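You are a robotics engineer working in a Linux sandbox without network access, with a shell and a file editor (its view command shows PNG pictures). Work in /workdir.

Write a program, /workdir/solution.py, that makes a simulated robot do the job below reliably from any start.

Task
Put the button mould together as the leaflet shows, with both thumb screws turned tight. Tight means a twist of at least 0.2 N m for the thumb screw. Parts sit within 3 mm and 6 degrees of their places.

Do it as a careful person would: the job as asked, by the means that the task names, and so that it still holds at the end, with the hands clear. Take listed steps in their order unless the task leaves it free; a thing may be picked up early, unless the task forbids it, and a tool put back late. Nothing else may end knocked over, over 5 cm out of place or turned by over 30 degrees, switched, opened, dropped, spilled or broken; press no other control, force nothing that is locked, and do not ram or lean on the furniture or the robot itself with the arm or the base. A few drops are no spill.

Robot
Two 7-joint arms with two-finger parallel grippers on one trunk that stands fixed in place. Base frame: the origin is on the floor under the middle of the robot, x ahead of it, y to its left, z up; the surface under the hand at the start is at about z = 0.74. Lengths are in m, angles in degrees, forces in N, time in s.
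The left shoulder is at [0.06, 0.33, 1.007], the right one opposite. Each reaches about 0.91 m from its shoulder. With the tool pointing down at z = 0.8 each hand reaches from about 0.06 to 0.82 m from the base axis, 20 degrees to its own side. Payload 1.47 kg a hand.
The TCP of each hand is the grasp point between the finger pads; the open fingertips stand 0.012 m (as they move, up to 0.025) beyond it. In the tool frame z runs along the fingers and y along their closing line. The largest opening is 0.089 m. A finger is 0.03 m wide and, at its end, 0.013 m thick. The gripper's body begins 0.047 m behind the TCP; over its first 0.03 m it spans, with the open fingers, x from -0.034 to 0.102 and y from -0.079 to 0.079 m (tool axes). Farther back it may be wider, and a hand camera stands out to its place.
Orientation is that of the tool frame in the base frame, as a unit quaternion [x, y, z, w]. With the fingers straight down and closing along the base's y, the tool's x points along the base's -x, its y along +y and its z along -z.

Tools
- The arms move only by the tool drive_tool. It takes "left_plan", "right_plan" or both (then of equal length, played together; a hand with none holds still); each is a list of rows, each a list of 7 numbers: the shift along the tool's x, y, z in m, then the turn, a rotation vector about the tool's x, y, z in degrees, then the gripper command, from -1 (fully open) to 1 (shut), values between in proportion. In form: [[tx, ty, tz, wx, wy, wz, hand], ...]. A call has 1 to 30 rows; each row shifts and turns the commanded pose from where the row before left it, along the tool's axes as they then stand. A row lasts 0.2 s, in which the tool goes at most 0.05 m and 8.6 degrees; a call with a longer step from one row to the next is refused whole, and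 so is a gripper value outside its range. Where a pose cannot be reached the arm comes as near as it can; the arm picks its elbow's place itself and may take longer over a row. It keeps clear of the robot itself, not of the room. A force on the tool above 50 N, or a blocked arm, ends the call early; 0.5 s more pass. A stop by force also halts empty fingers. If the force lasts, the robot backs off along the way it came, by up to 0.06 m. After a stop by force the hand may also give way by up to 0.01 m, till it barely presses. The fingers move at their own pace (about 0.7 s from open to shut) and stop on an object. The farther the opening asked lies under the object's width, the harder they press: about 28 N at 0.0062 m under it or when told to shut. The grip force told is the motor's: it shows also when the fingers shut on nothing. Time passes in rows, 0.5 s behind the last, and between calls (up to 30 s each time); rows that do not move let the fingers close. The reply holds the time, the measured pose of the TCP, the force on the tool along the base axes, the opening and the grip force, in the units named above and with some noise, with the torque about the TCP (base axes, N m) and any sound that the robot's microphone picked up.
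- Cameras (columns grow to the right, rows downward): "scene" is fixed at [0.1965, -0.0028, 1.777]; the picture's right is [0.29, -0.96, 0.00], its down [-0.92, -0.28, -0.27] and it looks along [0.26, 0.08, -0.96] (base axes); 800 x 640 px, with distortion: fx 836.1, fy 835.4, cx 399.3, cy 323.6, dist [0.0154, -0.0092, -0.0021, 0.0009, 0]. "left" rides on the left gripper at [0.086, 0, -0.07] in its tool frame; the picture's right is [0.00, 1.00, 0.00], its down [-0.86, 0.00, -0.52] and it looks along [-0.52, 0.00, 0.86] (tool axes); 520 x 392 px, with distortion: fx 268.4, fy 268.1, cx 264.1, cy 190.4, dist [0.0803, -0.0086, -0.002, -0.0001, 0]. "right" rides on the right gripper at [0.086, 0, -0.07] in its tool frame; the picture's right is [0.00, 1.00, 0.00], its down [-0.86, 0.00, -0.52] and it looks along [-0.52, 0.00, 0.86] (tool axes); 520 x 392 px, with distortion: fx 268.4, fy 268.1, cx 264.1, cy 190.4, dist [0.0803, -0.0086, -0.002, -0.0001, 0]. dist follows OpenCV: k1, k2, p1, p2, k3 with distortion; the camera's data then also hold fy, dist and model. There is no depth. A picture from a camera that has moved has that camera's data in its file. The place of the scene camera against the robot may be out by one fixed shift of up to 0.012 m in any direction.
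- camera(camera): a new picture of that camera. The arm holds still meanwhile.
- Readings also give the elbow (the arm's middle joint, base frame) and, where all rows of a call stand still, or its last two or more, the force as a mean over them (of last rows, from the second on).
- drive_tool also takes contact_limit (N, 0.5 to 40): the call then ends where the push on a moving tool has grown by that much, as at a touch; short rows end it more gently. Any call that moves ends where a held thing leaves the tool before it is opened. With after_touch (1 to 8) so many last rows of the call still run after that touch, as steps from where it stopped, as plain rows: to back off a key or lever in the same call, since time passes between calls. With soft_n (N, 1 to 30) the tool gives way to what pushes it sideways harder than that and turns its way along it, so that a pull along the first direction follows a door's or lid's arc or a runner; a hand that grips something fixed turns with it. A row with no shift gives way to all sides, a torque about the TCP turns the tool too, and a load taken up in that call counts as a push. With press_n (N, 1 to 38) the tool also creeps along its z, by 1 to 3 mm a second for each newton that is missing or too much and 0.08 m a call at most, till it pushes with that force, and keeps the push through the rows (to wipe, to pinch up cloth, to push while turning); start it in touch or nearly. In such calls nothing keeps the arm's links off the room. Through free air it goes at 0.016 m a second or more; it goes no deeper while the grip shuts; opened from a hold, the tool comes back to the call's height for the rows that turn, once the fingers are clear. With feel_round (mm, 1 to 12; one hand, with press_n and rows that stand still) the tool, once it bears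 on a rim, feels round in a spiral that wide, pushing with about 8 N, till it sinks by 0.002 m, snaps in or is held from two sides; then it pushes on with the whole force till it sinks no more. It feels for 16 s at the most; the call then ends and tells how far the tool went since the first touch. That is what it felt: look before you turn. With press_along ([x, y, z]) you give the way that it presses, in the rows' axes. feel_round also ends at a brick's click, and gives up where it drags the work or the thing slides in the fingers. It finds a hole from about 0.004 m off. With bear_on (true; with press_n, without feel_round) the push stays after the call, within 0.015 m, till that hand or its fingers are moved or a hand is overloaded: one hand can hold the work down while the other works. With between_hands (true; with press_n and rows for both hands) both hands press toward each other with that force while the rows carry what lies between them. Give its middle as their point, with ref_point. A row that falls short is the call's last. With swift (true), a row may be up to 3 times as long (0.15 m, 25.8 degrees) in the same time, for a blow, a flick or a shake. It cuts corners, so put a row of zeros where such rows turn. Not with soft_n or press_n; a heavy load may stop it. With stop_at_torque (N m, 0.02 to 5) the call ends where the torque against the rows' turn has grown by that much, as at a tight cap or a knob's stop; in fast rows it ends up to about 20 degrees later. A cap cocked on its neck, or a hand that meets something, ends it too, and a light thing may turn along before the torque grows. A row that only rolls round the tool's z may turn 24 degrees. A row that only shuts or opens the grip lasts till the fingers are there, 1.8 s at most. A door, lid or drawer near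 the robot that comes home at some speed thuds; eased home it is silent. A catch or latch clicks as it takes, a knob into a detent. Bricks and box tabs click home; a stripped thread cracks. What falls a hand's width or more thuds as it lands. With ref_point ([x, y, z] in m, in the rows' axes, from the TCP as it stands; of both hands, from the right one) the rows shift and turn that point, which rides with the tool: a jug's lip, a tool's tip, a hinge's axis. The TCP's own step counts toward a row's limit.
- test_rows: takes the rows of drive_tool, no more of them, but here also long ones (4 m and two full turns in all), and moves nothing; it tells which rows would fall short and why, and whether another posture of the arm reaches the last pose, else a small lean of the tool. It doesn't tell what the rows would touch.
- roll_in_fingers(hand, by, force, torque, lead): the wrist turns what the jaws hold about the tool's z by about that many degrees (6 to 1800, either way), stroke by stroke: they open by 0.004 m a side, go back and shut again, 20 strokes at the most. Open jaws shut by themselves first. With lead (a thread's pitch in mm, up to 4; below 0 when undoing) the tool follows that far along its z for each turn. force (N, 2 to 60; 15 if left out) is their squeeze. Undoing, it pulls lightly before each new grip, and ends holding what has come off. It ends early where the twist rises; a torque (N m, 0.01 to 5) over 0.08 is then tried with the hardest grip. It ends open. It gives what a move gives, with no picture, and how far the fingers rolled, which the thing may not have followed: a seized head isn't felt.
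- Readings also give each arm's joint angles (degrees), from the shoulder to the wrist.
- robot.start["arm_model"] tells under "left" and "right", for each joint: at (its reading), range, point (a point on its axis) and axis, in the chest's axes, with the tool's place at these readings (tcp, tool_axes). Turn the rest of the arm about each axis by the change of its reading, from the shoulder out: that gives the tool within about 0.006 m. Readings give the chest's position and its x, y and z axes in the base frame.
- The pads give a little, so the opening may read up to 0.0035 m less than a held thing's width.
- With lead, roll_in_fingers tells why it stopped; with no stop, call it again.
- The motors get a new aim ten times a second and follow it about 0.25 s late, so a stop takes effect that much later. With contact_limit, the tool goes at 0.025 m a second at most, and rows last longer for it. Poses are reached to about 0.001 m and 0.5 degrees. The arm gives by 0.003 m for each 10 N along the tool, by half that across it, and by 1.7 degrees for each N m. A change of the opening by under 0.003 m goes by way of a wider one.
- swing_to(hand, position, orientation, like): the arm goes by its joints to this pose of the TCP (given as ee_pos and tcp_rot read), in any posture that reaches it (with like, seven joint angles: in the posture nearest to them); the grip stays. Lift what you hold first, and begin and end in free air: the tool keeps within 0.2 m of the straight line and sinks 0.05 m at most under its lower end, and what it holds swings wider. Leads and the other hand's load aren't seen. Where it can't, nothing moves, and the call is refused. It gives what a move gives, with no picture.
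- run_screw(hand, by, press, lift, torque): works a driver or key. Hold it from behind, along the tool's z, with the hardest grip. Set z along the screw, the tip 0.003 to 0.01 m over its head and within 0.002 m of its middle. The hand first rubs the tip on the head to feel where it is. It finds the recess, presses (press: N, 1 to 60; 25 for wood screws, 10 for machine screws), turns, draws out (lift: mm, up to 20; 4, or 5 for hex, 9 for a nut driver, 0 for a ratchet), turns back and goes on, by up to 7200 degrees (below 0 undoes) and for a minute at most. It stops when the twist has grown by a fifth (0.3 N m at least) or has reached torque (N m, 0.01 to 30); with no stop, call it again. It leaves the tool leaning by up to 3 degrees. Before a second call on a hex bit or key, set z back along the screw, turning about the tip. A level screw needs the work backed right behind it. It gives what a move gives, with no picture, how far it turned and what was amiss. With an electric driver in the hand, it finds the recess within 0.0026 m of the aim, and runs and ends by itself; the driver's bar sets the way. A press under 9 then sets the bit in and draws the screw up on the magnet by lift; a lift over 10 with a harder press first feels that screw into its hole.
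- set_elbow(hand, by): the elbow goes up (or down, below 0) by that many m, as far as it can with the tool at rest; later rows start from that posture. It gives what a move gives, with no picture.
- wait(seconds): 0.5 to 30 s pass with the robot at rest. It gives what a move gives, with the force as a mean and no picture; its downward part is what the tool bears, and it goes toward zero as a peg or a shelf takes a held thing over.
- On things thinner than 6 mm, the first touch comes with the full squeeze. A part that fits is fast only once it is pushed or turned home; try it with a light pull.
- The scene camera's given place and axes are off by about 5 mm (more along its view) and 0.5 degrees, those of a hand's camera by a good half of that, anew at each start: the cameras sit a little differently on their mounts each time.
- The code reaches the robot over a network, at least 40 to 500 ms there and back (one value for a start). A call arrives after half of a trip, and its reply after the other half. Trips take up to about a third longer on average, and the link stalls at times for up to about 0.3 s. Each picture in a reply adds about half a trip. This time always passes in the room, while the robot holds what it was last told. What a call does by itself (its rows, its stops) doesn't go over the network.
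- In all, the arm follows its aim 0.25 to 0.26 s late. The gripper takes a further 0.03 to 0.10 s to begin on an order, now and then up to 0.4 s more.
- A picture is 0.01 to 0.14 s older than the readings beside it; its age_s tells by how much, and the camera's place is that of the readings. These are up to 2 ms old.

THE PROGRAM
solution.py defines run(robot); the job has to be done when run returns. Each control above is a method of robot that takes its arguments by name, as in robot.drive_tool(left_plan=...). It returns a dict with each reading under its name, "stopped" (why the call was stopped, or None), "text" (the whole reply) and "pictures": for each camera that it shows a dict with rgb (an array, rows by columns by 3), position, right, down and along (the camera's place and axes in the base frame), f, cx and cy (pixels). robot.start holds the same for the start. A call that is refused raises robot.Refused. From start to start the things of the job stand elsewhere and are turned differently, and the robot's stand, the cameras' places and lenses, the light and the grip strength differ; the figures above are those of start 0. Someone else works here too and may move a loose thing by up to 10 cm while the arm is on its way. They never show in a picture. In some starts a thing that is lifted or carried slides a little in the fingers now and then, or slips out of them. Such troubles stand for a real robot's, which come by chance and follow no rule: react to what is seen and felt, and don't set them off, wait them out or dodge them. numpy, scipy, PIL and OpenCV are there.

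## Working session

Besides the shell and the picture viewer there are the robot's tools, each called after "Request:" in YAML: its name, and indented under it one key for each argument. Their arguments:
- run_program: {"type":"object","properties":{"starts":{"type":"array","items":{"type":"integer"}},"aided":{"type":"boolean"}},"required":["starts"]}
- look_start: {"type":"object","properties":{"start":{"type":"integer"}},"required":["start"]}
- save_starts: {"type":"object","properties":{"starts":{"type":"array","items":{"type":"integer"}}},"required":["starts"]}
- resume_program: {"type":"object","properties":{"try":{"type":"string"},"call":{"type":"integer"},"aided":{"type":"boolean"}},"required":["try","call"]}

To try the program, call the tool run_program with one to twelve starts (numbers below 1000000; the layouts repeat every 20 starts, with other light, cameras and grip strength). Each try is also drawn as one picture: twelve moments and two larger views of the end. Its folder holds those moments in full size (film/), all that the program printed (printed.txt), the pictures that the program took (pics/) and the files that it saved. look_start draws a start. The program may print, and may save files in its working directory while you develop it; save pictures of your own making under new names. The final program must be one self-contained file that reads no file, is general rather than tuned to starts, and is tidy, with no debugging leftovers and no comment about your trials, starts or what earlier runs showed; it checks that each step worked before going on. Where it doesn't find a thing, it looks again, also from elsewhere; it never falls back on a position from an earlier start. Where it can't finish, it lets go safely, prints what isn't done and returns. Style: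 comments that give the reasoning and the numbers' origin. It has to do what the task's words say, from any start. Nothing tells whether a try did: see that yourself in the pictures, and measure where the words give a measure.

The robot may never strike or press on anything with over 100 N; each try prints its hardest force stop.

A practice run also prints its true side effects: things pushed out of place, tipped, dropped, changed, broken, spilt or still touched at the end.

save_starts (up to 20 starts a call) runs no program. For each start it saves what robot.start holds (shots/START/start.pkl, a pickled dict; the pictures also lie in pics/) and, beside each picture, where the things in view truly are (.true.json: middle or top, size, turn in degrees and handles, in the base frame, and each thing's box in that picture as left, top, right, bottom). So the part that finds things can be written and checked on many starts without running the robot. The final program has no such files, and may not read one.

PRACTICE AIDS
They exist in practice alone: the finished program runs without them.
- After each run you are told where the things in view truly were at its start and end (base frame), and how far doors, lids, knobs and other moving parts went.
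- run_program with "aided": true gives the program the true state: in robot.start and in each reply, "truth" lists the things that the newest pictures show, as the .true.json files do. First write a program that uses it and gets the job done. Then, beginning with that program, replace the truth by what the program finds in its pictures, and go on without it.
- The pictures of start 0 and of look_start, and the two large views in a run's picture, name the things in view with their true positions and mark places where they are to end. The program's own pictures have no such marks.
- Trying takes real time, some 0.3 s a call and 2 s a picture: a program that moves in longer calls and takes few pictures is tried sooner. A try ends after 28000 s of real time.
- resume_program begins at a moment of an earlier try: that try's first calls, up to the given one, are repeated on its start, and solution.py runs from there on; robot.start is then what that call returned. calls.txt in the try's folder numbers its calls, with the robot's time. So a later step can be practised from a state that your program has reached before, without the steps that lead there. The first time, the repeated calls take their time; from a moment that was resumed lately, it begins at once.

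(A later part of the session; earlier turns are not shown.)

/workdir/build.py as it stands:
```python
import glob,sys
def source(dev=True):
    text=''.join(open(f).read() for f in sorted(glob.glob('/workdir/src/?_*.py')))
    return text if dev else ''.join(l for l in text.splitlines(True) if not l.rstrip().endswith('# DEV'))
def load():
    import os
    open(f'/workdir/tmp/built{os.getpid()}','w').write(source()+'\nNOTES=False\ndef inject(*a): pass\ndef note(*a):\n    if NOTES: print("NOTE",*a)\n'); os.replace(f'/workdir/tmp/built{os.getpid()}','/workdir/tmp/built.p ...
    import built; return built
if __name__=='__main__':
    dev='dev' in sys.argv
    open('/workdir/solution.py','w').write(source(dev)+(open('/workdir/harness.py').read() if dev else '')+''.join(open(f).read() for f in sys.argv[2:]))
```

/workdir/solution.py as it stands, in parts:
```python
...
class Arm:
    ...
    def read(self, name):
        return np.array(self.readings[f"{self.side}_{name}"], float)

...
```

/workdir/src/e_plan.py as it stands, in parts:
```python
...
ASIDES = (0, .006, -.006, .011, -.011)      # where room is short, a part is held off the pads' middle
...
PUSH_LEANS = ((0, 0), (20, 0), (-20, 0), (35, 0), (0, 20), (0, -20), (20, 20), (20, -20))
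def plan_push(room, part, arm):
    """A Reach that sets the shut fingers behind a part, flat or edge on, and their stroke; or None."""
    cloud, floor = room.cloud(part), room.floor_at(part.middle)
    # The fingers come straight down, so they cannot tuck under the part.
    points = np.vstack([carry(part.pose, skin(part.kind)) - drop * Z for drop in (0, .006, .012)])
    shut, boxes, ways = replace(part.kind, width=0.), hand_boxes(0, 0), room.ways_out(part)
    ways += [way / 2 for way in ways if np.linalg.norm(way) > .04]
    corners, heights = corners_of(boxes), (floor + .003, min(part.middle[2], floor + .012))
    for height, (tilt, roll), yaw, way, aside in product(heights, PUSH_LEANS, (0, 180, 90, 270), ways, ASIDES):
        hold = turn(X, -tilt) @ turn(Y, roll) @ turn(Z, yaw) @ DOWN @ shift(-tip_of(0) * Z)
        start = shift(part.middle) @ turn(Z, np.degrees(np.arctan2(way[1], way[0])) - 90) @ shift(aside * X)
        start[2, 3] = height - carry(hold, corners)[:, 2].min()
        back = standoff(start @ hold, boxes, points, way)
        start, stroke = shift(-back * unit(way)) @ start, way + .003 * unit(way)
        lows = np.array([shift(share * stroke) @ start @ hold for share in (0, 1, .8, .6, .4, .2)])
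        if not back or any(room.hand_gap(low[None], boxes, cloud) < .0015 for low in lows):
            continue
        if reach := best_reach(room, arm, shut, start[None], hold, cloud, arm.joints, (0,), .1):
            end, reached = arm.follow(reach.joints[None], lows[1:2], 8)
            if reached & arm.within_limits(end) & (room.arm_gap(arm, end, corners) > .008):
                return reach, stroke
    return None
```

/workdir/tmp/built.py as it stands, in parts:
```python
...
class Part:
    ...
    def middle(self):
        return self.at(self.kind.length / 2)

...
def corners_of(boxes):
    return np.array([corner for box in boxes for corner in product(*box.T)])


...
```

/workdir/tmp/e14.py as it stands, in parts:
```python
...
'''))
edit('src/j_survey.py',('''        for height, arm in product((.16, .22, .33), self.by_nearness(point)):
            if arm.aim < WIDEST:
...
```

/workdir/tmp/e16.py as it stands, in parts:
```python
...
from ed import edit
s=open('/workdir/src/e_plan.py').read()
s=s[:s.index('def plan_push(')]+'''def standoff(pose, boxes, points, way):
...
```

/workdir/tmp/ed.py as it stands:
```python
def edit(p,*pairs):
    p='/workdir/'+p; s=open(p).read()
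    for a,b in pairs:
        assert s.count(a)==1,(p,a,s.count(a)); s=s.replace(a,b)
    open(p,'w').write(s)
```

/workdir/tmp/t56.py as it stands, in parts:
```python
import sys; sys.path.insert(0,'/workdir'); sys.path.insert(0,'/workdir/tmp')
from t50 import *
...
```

```bash
cd /workdir && cat src/k_job.py
```

```text
# ---------------------------------------------------------------- carrying

class Carrier(Survey):
    """Takes things up and leaves them, by sight and by touch."""

    failures = 0                # how often the present step has failed

    def plan(self, thing, sources, targets, holds, cloud):
        """The two ends of a carry: for the nearer hand if it can; every third attempt prefers the other."""
        for arm in self.by_nearness(sources[0, :3, 3])[::-1 if self.failures % 3 == 2 else 1]:
            if found := plan_carry(self.room, thing, sources, targets, holds, cloud, arm):
                note("plan", thing.name, arm.side, [(round(180 - lean_of(r.low)), round(float(r.cost), 1), round(r.opening * 1000)) for r in found])  # DEV
                return found
        return None

    def plan_part(self, part, targets, cloud, tilts=SLANTS):
        sources, holds = ((spun(part.pose), standing_holds(part.kind)) if part.stands
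                          else (part.pose[None], lying_holds(part.kind, tilts)))
        return self.plan(part.kind, sources, targets, [*holds], cloud)

    def check(self, arm, thing, pose, doubt):
        """A thing's pose as the hand now sees it. It may have been moved since it was found."""
        view = self.look(arm)
        if thing is PLATE:
            seen, score = fit([view], PLATE, pose, SLIDE_AND_TURN, doubt)
        else:
            part = measure(self.room, [view], Part(thing, pose), doubt)
            seen, score = part.pose, part.score
        note("check", thing.name, pose[:3, 3] * 1000, (seen - pose)[:3, 3] * 1000, round(score, 2))  # DEV
        # A lying pillar mirrors what it lies on, and may show little more than a third of its edges.
        if score > (.45 if lean_of(pose) < 25 else .3) and apart(seen[:3, 3], pose[:3, 3]) < 2.5 * doubt:
            return seen
        if self.room.hides(carry(pose, skin(thing)), view.place()[:3, 3]):      # the fingers will tell
            note("hidden", thing.name)  # DEV
            return pose
        raise Trouble(f"the {thing.name} is not seen where it was")

    def approach(self, thing, reach, fixed=False):
        """Brings the open fingers round a thing, looking twice on the way. Gives its pose.

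        A `fixed` thing's place is known better than a picture tells it.
        """
        arm, pose = reach.arm, reach.thing
        arm.fingers(reach.opening)
        self.go(reach)
        top = carry(pose, skin(thing))[:, 2].max()
        tips = carry(reach.low, corners_of(hand_boxes(reach.opening, reach.opening)))[:, 2].min()
        over = shift((top + .008 - tips) * Z)
        pose = pose if fixed else self.check(arm, thing, pose, .004)
        arm.line(over @ pose @ reach.hold)
        pose = pose if fixed else self.check(arm, thing, pose, .003)
        if apart((pose @ reach.hold)[:3, 3], arm.pose[:3, 3]) > .002:
            arm.line(over @ pose @ reach.hold)
        if arm.line(pose @ reach.hold, .01, contact_limit=8) and (arm.pose - pose @ reach.hold)[2, 3] > .003:
            raise Trouble(f"the fingers met something on their way round the {thing.name}")
        return pose

    def feel_grip(self, arm, thing):
        if not arm.holds(thing):
            raise Trouble(f"the fingers, {arm.opening * 1000:.0f} mm apart, do not hold the {thing.name}")

    def lower(self, thing, reach, goal, depth):
        """Lowers a held thing until it is down, with the tool at the goal. Tells whether it got there.

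        On the way it has to enter a hole of that depth, or go over a pillar of that height; where
        it lands on the rim, it feels for the way in. It may have slid down the fingers by as much
        as they hold of it, 38 mm at most, and is then down before the tool is.
        """
        arm = reach.arm
        self.go(reach)
        for radius in (3, 6):
            arm.line(shift((depth + .04) * Z) @ goal)
            self.feel_grip(arm, thing)
            self.look(arm)  # DEV
            arm.line(shift(-.002 * Z) @ goal, .01, contact_limit=5)
            touch = arm.pose[2, 3] - goal[2, 3]
            note("left over", (arm.pose - goal)[:3, 3] * 1000)  # DEV
            if depth and touch > .004 and arm.holds(thing):
                # 3 N: a harder push turns a slim part in the fingers.
                down = (-arm.pose[2, :3]).tolist()
                arm.drive([np.zeros(6)] * 2, press_n=3, feel_round=radius, press_along=down)
                note("left over", (arm.pose - goal)[:3, 3] * 1000)  # DEV
            self.feel_grip(arm, thing)
            # The shallowest hole is 20 mm deep, and on its rim a part stops 18 mm short.
            short = min(touch, arm.pose[2, 3] - goal[2, 3])
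            if not depth or short < .016 or touch - short > .015:
                return True
        # A pillar that has slid far stops as if on the rim; but there it would have found the hole.
        return thing is PILLAR and short < thing.length - thing.tips

    def release(self, reach):
        """Opens no wider than the neighbours allow, and draws the fingers off slowly."""
        arm = reach.arm
        arm.fingers(reach.opening)
        arm.load = NOTHING
        arm.rise(.02, .007)
        view = self.look(arm)
        arm.rise(reach.high[2, 3] - arm.pose[2, 3])
        return view

    def move(self, thing, take, leave, depth=0.):
        """Carries a thing from one reach to the other. Gives a close picture of where it was left."""
        arm, self.taken_at = take.arm, () if thing is PLATE else (take.low[:3, 3],)
        pose = self.approach(thing, take)
        arm.fingers(0)
        self.feel_grip(arm, thing)
        # The fingers centre the thing between them; the rest of the hand's error stays in the hold.
        origin = arm.pose
        error = inverse(pose @ take.hold) @ origin
        hold = take.hold @ shift(error[:3, 3] * (1, 0, 1)) @ turn(Y, np.degrees(error[0, 2]))
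        note("hold", thing.name, np.round(hold, 5).tolist())  # DEV
        self.look(arm)  # DEV
        arm.load = carry(inverse(hold), skin(thing)[::20])
        sunk = 0. if thing is PLATE else max(0., round(self.room.floor_at(pose[:3, 3]) - pose[2, 3], 3))
        arm.rise(sunk + .01, .01)
        inject(self, thing, take, leave, depth)  # DEV
        arm.rise(take.high[2, 3] - arm.pose[2, 3])
        self.look(arm)  # DEV
        if self.lower(thing, leave, leave.thing @ hold, depth):
            return self.release(leave)
        # It does not sit in the fingers as thought. Put back as it was taken, it can be taken anew.
        short = arm.pose[2, 3] - (leave.thing @ hold)[2, 3]
        arm.rise(leave.high[2, 3] - arm.pose[2, 3], .02)
        self.lower(thing, take, origin, sunk)
        self.release(take)
        raise Trouble(f"the {thing.name} stopped {short * 1000:.0f} mm short of its seat")

    def push_out(self, part):
        """Pushes a part toward the open with the shut fingers. Tells whether there was a way."""
        for arm in self.by_nearness(part.middle):
            if found := plan_push(self.room, part, arm):
                break
        else:
            return False
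        reach, stroke = found
        note("push", part.kind.name, part.middle * 1000, stroke * 1000, round(180 - lean_of(reach.low)), stroke)  # DEV
        self.taken_at = (part.middle + stroke,)
        arm.fingers(0)
        self.go(reach)
        arm.line(shift(.05 * Z) @ reach.low)
        if not arm.line(reach.low, .01, contact_limit=4):
            # A part that rubs along a block may take more than its own weight, which is under 3 N.
            arm.line(shift(stroke) @ reach.low, .01, contact_limit=10)
        arm.line(shift(.02 * Z - .003 * unit(stroke)) @ arm.pose, .01)
        return True

    def let_go(self):
        """Sets down whatever is still held, and brings the hands up empty and open."""
        for arm in self.busy_first():
            if len(arm.load) and arm.opening > .004:
                arm.rise(BENCH + .02 - arm.pose[2, 3], .02, contact_limit=4)
            arm.load = NOTHING
            if arm.pose[2, 3] < SAFE + .03:
                arm.fingers(max(arm.opening + .008, arm.aim) if arm.aim == 0 else arm.aim)
                arm.rise(SAFE + .04 - arm.pose[2, 3], .015)
            arm.fingers(WIDEST)


# ---------------------------------------------------------------- the job

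TOLERANCE, TILT_TOLERANCE = .003, 6     # from the task
TIGHT, TWIST = .2, .35                  # N m: what the task calls tight, and what is asked for


def depth_of(thing):
    """How far over its seat a thing is when it first meets the mould."""
    pillars = PILLAR.length + PILLAR.seat
    return {SPRING: pillars, PLATE: pillars - SPRING.length, SCREW: PLATE_SEAT}.get(thing, .02)


class Job(Carrier):
    """The leaflet's steps."""

    def seen_at(self, views, thing, seat):
        """Where in or on its seat these views show a thing, if they do."""
        if not views:
            raise Trouble("neither hand gets near enough for a close look at the mould")
        freedoms = np.eye(6) if thing is PLATE else np.eye(6)[:3] if len(views) > 1 else np.eye(6)[2:3]
        floor = self.room.floor_at(seat[:3, 3]) + .001
        pose, score = max((fit(views, thing, shift(share * depth_of(thing) * Z) @ seat, freedoms, .004, floor)
                           for share in (0, .33, .67, 1)), key=lambda found: found[1])
        note("seat", thing.name, len(views), (pose - seat)[:3, 3] * 1000, round(lean_of(pose), 1), round(score, 2))  # DEV
        # The cores hide much of the plate.
        return pose if score > (.4 if thing is PLATE else .55) else None

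    def is_home(self, pose, seat):
        return (pose is not None and np.linalg.norm((pose - seat)[:3, 3]) < TOLERANCE
                and lean_of(pose) < TILT_TOLERANCE)

    def inspect(self, thing, seat, view=None):
        """Tells whether a thing sits in its seat, and notes it if it is there but not home."""
        pose = self.seen_at([view], thing, seat) if view else None
        if not self.is_home(pose, seat):
            pose = self.seen_at(self.close_views(seat[:3, 3]), thing, seat)
        home = self.is_home(pose, seat)
        if pose is not None and thing is PLATE:
            self.room.blocks[PLATE], self.room.plate_is_on = seat if home else pose, home
        elif pose is not None:
            (self.room.fitted if home else self.room.loose).append(Part(thing, seat if home else pose))
        return home

    def plan_fit(self, part, seat, cloud):
        """A carry to the seat. A slanting grip may have to let go early, with the part well guided."""
        for early in (0,) if part.stands or part.kind is SCREW else (0, .4 * depth_of(part.kind)):
            if found := self.plan_part(part, spun(shift(early * Z) @ seat), cloud):
                return found
        return None

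    def move_aside(self, part, seat, later):
        """Puts a part where one grip will suit both it and its seat, with `later` standing about."""
        kind, cloud = part.kind, self.room.cloud(part)
        # A lying part is stood up if it can stand, and else laid down with its top to the robot.
        ways = [] if kind is SCREW and not part.stands else [(kind, ())]
        if not part.stands:
            ways += [(grip, (180, 135, 225, 90, 270)) for grip in kind.grips()]
        spots = self.room.free_spots(np.vstack([cloud, later]))
        for grip, yaws in ways:
            taken, tilts = Part(grip, part.pose), CROSSWISE if yaws else SLANTS
            if not self.plan_part(taken, spun(part.pose) if part.stands else part.pose[None], cloud, tilts):
                continue
            for spot, yaw in product(spots, yaws or [0]):
                moved = Part(kind, lying_pose(kind, shift(spot) @ turn(Z, yaw)) if yaws else shift(spot))
                found = self.plan_part(taken, moved.pose[None] if yaws else spun(moved.pose), cloud, tilts)
                if found and self.plan_fit(moved, seat, later):
                    view = self.move(grip, *found)
                    part.pose = measure(self.room, [view], moved, .006).pose
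                    return True
        return False

    def clear_the_way(self):
        """Moves aside a screw that the finished mould would shut in."""
        room = self.room
        seat = room.blocks[BASE] @ shift((*SCREW_HOLES[0], THREAD_ENTRY))
        for screw in [part for part in room.loose if part.kind is SCREW]:
            later = room.cloud(screw, finished=True)
            found = self.plan_fit(screw, seat, later)
            if not found or found[0].crowding > 1.5:    # that is, 3 mm of room or less
                self.move_aside(screw, seat, later)

    def unblock(self, part):
        """Moves aside a loose part that stands within a finger's width of this one, if it can."""
        room, points = self.room, cKDTree(carry(part.pose, skin(part.kind)))
        return any(self.move_aside(other, room.seat(other.kind, SEATS[other.kind][0]), room.cloud(other))
                   for other in room.loose if other.kind is not part.kind
                   and points.query(carry(other.pose, skin(other.kind)))[0].min() < 2 * PAD)

    def lift_out(self, part):
        """A lying spring is as long as it is wide, so it can be taken from any side as if it stood."""
        if part.kind is not SPRING or part.stands:
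            return False
        lying, part.pose = part.pose, shift(part.middle - SPRING.width / 2 * Z)
        moved = self.move_aside(part, self.room.seat(SPRING, PILLAR_HOLES[0]), self.room.cloud(part))
        part.pose = lying
        return moved

    def fit_part(self, kind, hole):
        room = self.room
        # A screw is first stood in its hole; it reaches its seat by turning.
        seat = room.blocks[BASE] @ shift((*hole, THREAD_ENTRY if kind is SCREW else kind.seat))
        if room.missing(kind) and self.inspect(kind, seat):     # it may have dropped into place
            return
        self.search(kind)
        parts = sorted((part for part in room.loose if part.kind is kind),
                       key=lambda part: (part.stands, apart(part.middle, seat[:3, 3])))
        # If the direct way has failed three times, the part is first moved into the open.
        for aside, part in product((self.failures == 3, self.failures != 3), parts):
            if not aside or self.move_aside(part, seat, room.cloud(part)):
                if found := self.plan_fit(part, seat, room.cloud(part)):
                    break
        else:
            if not parts:
                raise Trouble(f"no {kind.name} was found")
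            if self.failures and any(map(self.unblock, parts)):
                raise Trouble(f"another part had to be moved out of the {kind.name}'s way")
            if self.failures and (any(map(self.lift_out, parts)) or any(map(self.push_out, parts))):
                raise Trouble(f"the {kind.name} had to be brought into the open")
            self.taken_at = (parts[0].middle,)      # so that it gets a closer look
            raise Trouble(f"no {kind.name} is within reach")
        take, leave = found
        view = self.move(kind, take, leave, depth_of(kind) - (leave.thing - seat)[2, 3])
        room.loose.remove(part)
        if not self.inspect(kind, seat, view):
            raise Trouble(f"the {kind.name} is not seen in its seat")

    def fit_plate(self):
        room = self.room
        seat = room.blocks[BASE] @ shift(PLATE_SEAT * Z)
        if PLATE not in room.blocks and self.inspect(PLATE, seat):
            return
        if PLATE not in room.blocks:
            raise Trouble("the stripper plate was not found")
        # The fingertips take the eye 10 mm over the face.
        holds = [(0, shift((.01 + tip_of(PLATE.width)) * Z) @ turn(Z, yaw) @ DOWN) for yaw in (0, 180)]
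        found = self.plan(PLATE, room.blocks[PLATE][None], seat[None], holds, room.cloud(PLATE))
        if not found:
            raise Trouble("the stripper plate is not within reach")
        view = self.move(PLATE, *found, depth_of(PLATE))
        del room.blocks[PLATE]
        if not self.inspect(PLATE, seat, view):
            raise Trouble("the stripper plate is not seen in its seat")

    def tighten(self, hole):
        """Turns a screw until the wrist feels the twist asked for."""
        room, seat = self.room, self.room.seat(SCREW, hole)
        screw = min(room.fitted, key=lambda part: apart(part.middle, seat[:3, 3]))
        _, hold = next(standing_holds(SCREW))
        for arm in self.busy_first():
            if reach := best_reach(room, arm, SCREW, spun(screw.pose), hold, room.cloud(screw), arm.joints,
                                   (.007,), .06):
                break
        else:
            raise Trouble("a thumb screw is not within reach")
        self.approach(SCREW, reach, fixed=True)
        for _ in range(4):      # a call turns about 1000 degrees, and its 8 mm of thread take 2300
            reply = arm.call("roll_in_fingers", hand=arm.side, by=1440, lead=1000 * PITCH, torque=TWIST)
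            turns = reply.get("fingers rolled", 0) / 360
            screw.pose[2, 3] = max(seat[2, 3], screw.pose[2, 3] - PITCH * turns)
            if stopped := reply["stopped"]:
                break
        self.release(reach)
        slipped = re.search(r"(\d+\.\d+) N m", stopped or "")
        if not ("rose to the torque" in (stopped or "") or slipped and float(slipped[1]) > 1.25 * TIGHT):
            raise Trouble(f"a thumb screw does not come tight: {stopped or 'it turns on and on'}")
        screw.pose = seat

    def look_over(self):
        """Checks from three sides that the plate and both screws are down in their places."""
        room = self.room
        views = self.close_views(room.blocks[BASE][:3, 3])
        screws = [(SCREW, room.seat(SCREW, hole)) for hole in SCREW_HOLES]
        for thing, seat in ((PLATE, room.blocks[PLATE]), *screws):
            if not self.is_home(self.seen_at(views, thing, seat), seat):
                raise Trouble(f"the {thing.name} is not seen down in its place")

    def steps(self):
        """What is to be done, in order: (name, method, arguments)."""
        yield "finding the base", self.explore, ()
        yield "freeing the screws", self.clear_the_way, ()
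        for kind in KINDS:
            if kind is SCREW:
                yield "fitting the stripper plate", self.fit_plate, ()
            # The far seats come first, while no part stands in front of them.
            for number, hole in enumerate(SEATS[kind][::-1], 1):
                yield f"fitting {kind.name} {number}", self.fit_part, (kind, hole)
        # The second screw presses the plate down further, so the first is then tried again.
        second, first = SCREW_HOLES
        yield "tightening screw 1", self.tighten, (first,)
        yield "tightening screw 2", self.tighten, (second,)
        yield "trying screw 1 again", self.tighten, (first,)
        yield "the final check", self.look_over, ()

    def assemble(self):
        """Works through the steps, trying each up to seven times. Gives those that are not done."""
        todo, stale = [*self.steps()], False
        while todo and self.failures < 7:
            name, step, arguments = todo[0]
            try:
                if self.failures:
                    self.let_go()
                if stale and step != self.explore:
                    self.take_stock()
                step(*arguments)
                todo, self.failures, stale = todo[1:], 0, step == self.explore
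                self.left.tried, self.right.tried, self.taken_at = [], [], ()
            except (Trouble, self.robot.Refused) as trouble:
                print(f"While {name}: {trouble}.")
                note("TROUBLE", trouble)  # DEV
                self.failures, stale = self.failures + 1, True
        return [name for name, _, _ in todo]


def run(robot):
    job = Job(robot)
    undone = job.assemble()
    try:
        job.let_go()
        for arm in job.busy_first():
            job.rest(arm)
    except (Trouble, robot.Refused) as trouble:
        print(f"While drawing the hands back: {trouble}.")
    if undone:
        print(f"Not done: {', '.join(undone)}.")
    else:
        print("The mould is assembled and both screws are tight.")
```

```bash
cd /workdir && python3 build.py && awk 'length>110{print FILENAME":"NR": "length": "$0}' solution.py; grep -n "note(\|inject\|DEV" solution.py; python3 -m pyflakes solution.py 2>&1 | head; cp tmp/solution_v1.py solution.py; cat tmp/plan_all.py; cat tmp/pa0.txt tmp/pa1.txt; cat tmp/ed.py
```

```text
solution.py:792: 111:     for height, (tilt, roll), yaw, way, aside in product(heights, PUSH_LEANS, (0, 180, 90, 270), ways, ASIDES):
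solution.py:1582: 111:         # By the wall or the leaflet there is no room for the hand, so it stands off toward the bench's middle.
python3.13: No module named pyflakes
"""Runs the whole job on the kinematic stand-in with true places instead of pictures."""
import sys; sys.path.insert(0,'/workdir')
from dev_world import *
import built as B, fake, time
def layout(job,s):
    T=truth(s); room=job.room
    pil=sorted([o for o in T if o['name']=='guide pillar'],key=lambda o:o['centre'][1])
    pl=next(o for o in T if o['name']=='stripper plate'); pin=next(o for o in T if 'pin' in o['name'])
    bx,by=BASES[s%20]
    room.front,room.wall,room.neighbour=bx-.14,by+.492,by-.51
    room.leaflet=shift((bx+.255,by+.02,BENCH))
    room.blocks={BASE:shift((bx,by,.78)),PLATE:shift((*pl['centre'][:2],.762))@turn(Z,pl['yaw']+90),STAND:shift((*pin['centre'][:2],.78))@turn(Z,pin['yaw']-90),
      RACK:shift((*np.mean([o['centre'][:2] for o in pil],0),.758))@turn(Z,pil[0]['yaw']-90)@shift((.028,0,0))}
    room.rest=carry(room.blocks[PLATE],REST)
    for o in T:
        k=NAMES.get(o['name'])
        if k: room.loose.append(Part(k,lying_pose(k,shift(o['centre'])@turn(Z,o['yaw']-90)) if k is SCREW else shift((*o['centre'][:2],BENCH))))
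    back=max(p.middle[0]+.05 for p in room.loose if abs(p.middle[1]-by)<.22); room.leaflet[0,3]=max(room.leaflet[0,3],back)
BASES={0:(.44,-.01),1:(.54,-.01),2:(.39,.04),3:(.39,-.01),4:(.54,-.01),5:(.34,.04),6:(.34,-.01),7:(.39,-.01),8:(.44,.09),9:(.34,.04),10:(.54,-.01),11:(.34,-.01),12:(.44,.04),13:(.44,-.01),14:(.39,-.01),15:(.54,-.01),16:(.39,-.01),17:(.34,-.01),18:(.44,-.01),19:(.44,-.01)}
class J(B.Job):
    def explore(self):
        layout(self,self.s)
        self.make_room()
    def take_stock(self): pass
    def check(self,arm,thing,pose,doubt): return pose
    def look(self,arm): return 1
    def seen_at(self,views,thing,seat): return seat
B.Arm.holds=lambda s,t:True
B.fit=lambda views,thing,pose,*a,**k:(pose,1.)
notes=[]
_move=B.Carrier.move
def move(self,thing,take,leave,depth=0.):
    notes.append(('move',f"{thing.name.split()[-1][:3]}{thing.width*1000:.0f}{take.arm.side[0].upper()}{180-lean_of(take.low):.0f}/{180-lean_of(leave.low):.0f}:{take.cost+leave.cost:.0f}"+('' if depth else '*'),180-lean_of(take.low)>1 or take.cost+leave.cost>3 or not depth)); return _move(self,thing,take,leave,depth)
B.Carrier.move=move
B.note=lambda *a: notes.append(a)
if __name__=='__main__':
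  for s in map(int,sys.argv[1:]):
    notes.clear(); t=time.time(); job=J(fake.Fake(B,s)); job.s=s
    res=job.assemble()
    print(s,res[:1] or 'ok',round(time.time()-t),' '.join(n[1] for n in notes if n[0]=='move' and n[2]),flush=True)
0 ok 38 cor27L15/15:2 scr28L27/54:2 scr28R27/54:2
1 ok 36 spr21L15/15:3 scr28L27/54:2 scr28R27/54:2
2 ok 49 scr28R9/9:1* spr21L30/30:3 spr21L15/15:2 scr28L15/66:1 scr28R15/66:1
3 ok 32 spr21L15/15:2 scr28L27/54:2 scr28L27/54:2
4 ok 38 cor27L30/30:0 spr21L15/15:1 scr28L27/54:2 scr28R15/66:1
5 ok 41 cor27L15/15:0 spr21L15/15:1 scr28L27/54:2 scr28L27/54:2
6 ok 36 scr28R9/9:1* cor27L15/15:1 cor27L30/30:1 scr28R15/66:1 scr28L15/66:4
7 ok 37 cor27L15/15:1 scr28L27/54:2 scr28R27/54:2
8 ok 40 spr21L15/15:1 scr28L27/54:3 scr28R15/66:2
9 ok 62 scr14R9/9:3* scr14R9/9:3* cor27L15/15:2 pil12L15/15:1 pil12L15/15:1 pil12L15/15:1 spr21L30/30:2 scr28L15/66:1 scr28R15/66:1
10 ok 42 cor27L15/15:2 cor27L15/15:1 cor27L15/15:1 spr21L15/15:3 spr21L15/15:2 spr21L15/15:2 scr28L27/54:2 scr28L27/54:2
11 ok 38 cor27L15/15:1 spr21L15/15:2 spr21L15/15:2 scr28L15/66:2 scr28R15/66:1
12 ok 39 scr8L9/9:2* cor27L15/15:1 scr28L15/66:2 scr28R15/66:2
13 ok 38 spr21L15/15:2 scr28L27/54:2 scr28R27/54:2
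14 ok 64 scr28R9/9:4* scr28L9/9:3* cor27L30/30:1 cor27L15/15:1 spr21L15/15:1 scr28L27/54:2 scr28R27/54:2
15 ok 37 scr14R9/9:2* cor27L15/15:0 cor27L15/15:0 pin10L15/15:2 spr21L15/15:2 scr28R27/54:2 scr28R27/54:2
16 ok 39 scr14R9/9:3* cor27L15/15:1 cor27L15/15:2 spr21L15/15:2 scr28L27/54:2 scr28R15/66:2
17 ok 56 spr21L15/15:3 spr21L30/30:2 scr28R15/66:2 scr28L27/54:2
18 ok 40 scr28R30/30:3* cor27L15/15:1 scr28L27/54:4 scr28R15/66:1
19 ok 37 cor27L15/15:1 spr21L0/0:3 scr28L27/54:2 scr28R15/66:1
def edit(p,*pairs):
    p='/workdir/'+p; s=open(p).read()
    for a,b in pairs:
        assert s.count(a)==1,(p,a,s.count(a)); s=s.replace(a,b)
    open(p,'w').write(s)
```

```bash
cd /workdir && cat > tmp/e17.py <<'EOF'
import sys; sys.path.insert(0,'/workdir/tmp')
from ed import edit
edit('src/e_plan.py',
("""    corners, heights = corners_of(boxes), (floor + .003, min(part.middle[2], floor + .012))
    for height, (tilt, roll), yaw, way, aside in product(heights, PUSH_LEANS, (0, 180, 90, 270), ways, ASIDES):
""","""    corners, heights = corners_of(boxes), (floor + .003, min(part.middle[2], floor + .012))
    choices = product(heights, PUSH_LEANS, (0, 180, 90, 270), ways, ASIDES)
    for height, (tilt, roll), yaw, way, aside in choices:
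"""))
edit('src/j_survey.py',
("# By the wall or the leaflet there is no room for the hand, so it stands off toward the bench's middle.",
 "# By the wall or the leaflet there is no room for the hand, so it stands off toward the open."))
EOF
python3 tmp/e17.py; export OMP_NUM_THREADS=1; (timeout 560 python3 tmp/plan_all.py 0 1 2 3 4 5 6 7 8 9 > tmp/pb0.txt 2>&1 &) ; timeout 560 python3 tmp/plan_all.py 10 11 12 13 14 15 16 17 18 19 > tmp/pb1.txt 2>&1; sleep 5; cat tmp/pb0.txt tmp/pb1.txt
```

```text
0 ok 30 cor27L15/15:2 scr28L27/54:2 scr28R27/54:2
1 ok 67 spr21L15/15:3 scr28L27/54:2 scr28R27/54:2
2 ok 36 scr28R9/9:1* spr21L30/30:3 spr21L15/15:2 scr28L15/66:1 scr28R15/66:1
3 ok 23 spr21L15/15:2 scr28L27/54:2 scr28L27/54:2
4 ok 25 cor27L30/30:0 spr21L15/15:1 scr28L27/54:2 scr28R15/66:1
5 ok 28 cor27L15/15:0 spr21L15/15:1 scr28L27/54:2 scr28L27/54:2
6 ok 27 scr28R9/9:1* cor27L15/15:1 cor27L30/30:1 scr28R15/66:1 scr28L15/66:4
7 ok 23 cor27L15/15:1 scr28L27/54:2 scr28R27/54:2
8 ok 23 spr21L15/15:1 scr28L27/54:3 scr28R15/66:2
9 ok 40 scr28R18/18:4* scr28R18/18:4* cor27L15/15:2 pil12L15/15:1 pil12L15/15:1 pil12L15/15:1 spr21L30/30:2 scr28L15/66:1 scr28R15/66:1
10 ok 51 cor27L15/15:1 cor27L15/15:1 cor27L15/15:1 spr21L15/15:3 spr21L15/15:2 spr21L15/15:2 scr28L27/54:2 scr28L27/54:2
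11 ok 58 cor27L15/15:1 spr21L15/15:2 spr21L15/15:2 scr28L15/66:2 scr28R15/66:1
12 ok 30 scr8R15/15:4* cor27L15/15:1 scr28L15/66:2 scr28R27/54:2
13 ok 26 spr21L15/15:2 scr28L27/54:2 scr28R27/54:2
14 ok 46 scr28R9/9:4* scr28L9/9:3* cor27L30/30:1 cor27L15/15:1 spr21L15/15:1 scr28L27/54:2 scr28R27/54:2
15 ok 29 scr14R9/9:2* cor27L15/15:0 cor27L15/15:0 pin10L15/15:2 spr21L15/15:2 scr28R27/54:2 scr28R27/54:2
16 ok 25 scr14R9/9:3* cor27L15/15:1 cor27L15/15:2 spr21L15/15:2 scr28L27/54:2 scr28R15/66:2
17 ok 36 spr21L15/15:3 spr21L30/30:2 scr28R15/66:2 scr28L27/54:2
18 ok 28 scr28L0/0:4* scr28R18/18:3* cor27L15/15:1 scr28R27/54:2 scr28R15/66:2
19 ok 22 cor27L15/15:1 spr21L0/0:3 scr28L27/54:2 scr28R15/66:1
```

```bash
cd /workdir && rm -rf tmp/src_v1g && cp -r src tmp/src_v1g && python3 build.py && awk 'length>110' solution.py | wc -l && python3 -c "import ast;ast.parse(open('solution.py').read())" && cp solution.py tmp/solution_v2.py
```

```text
0
```

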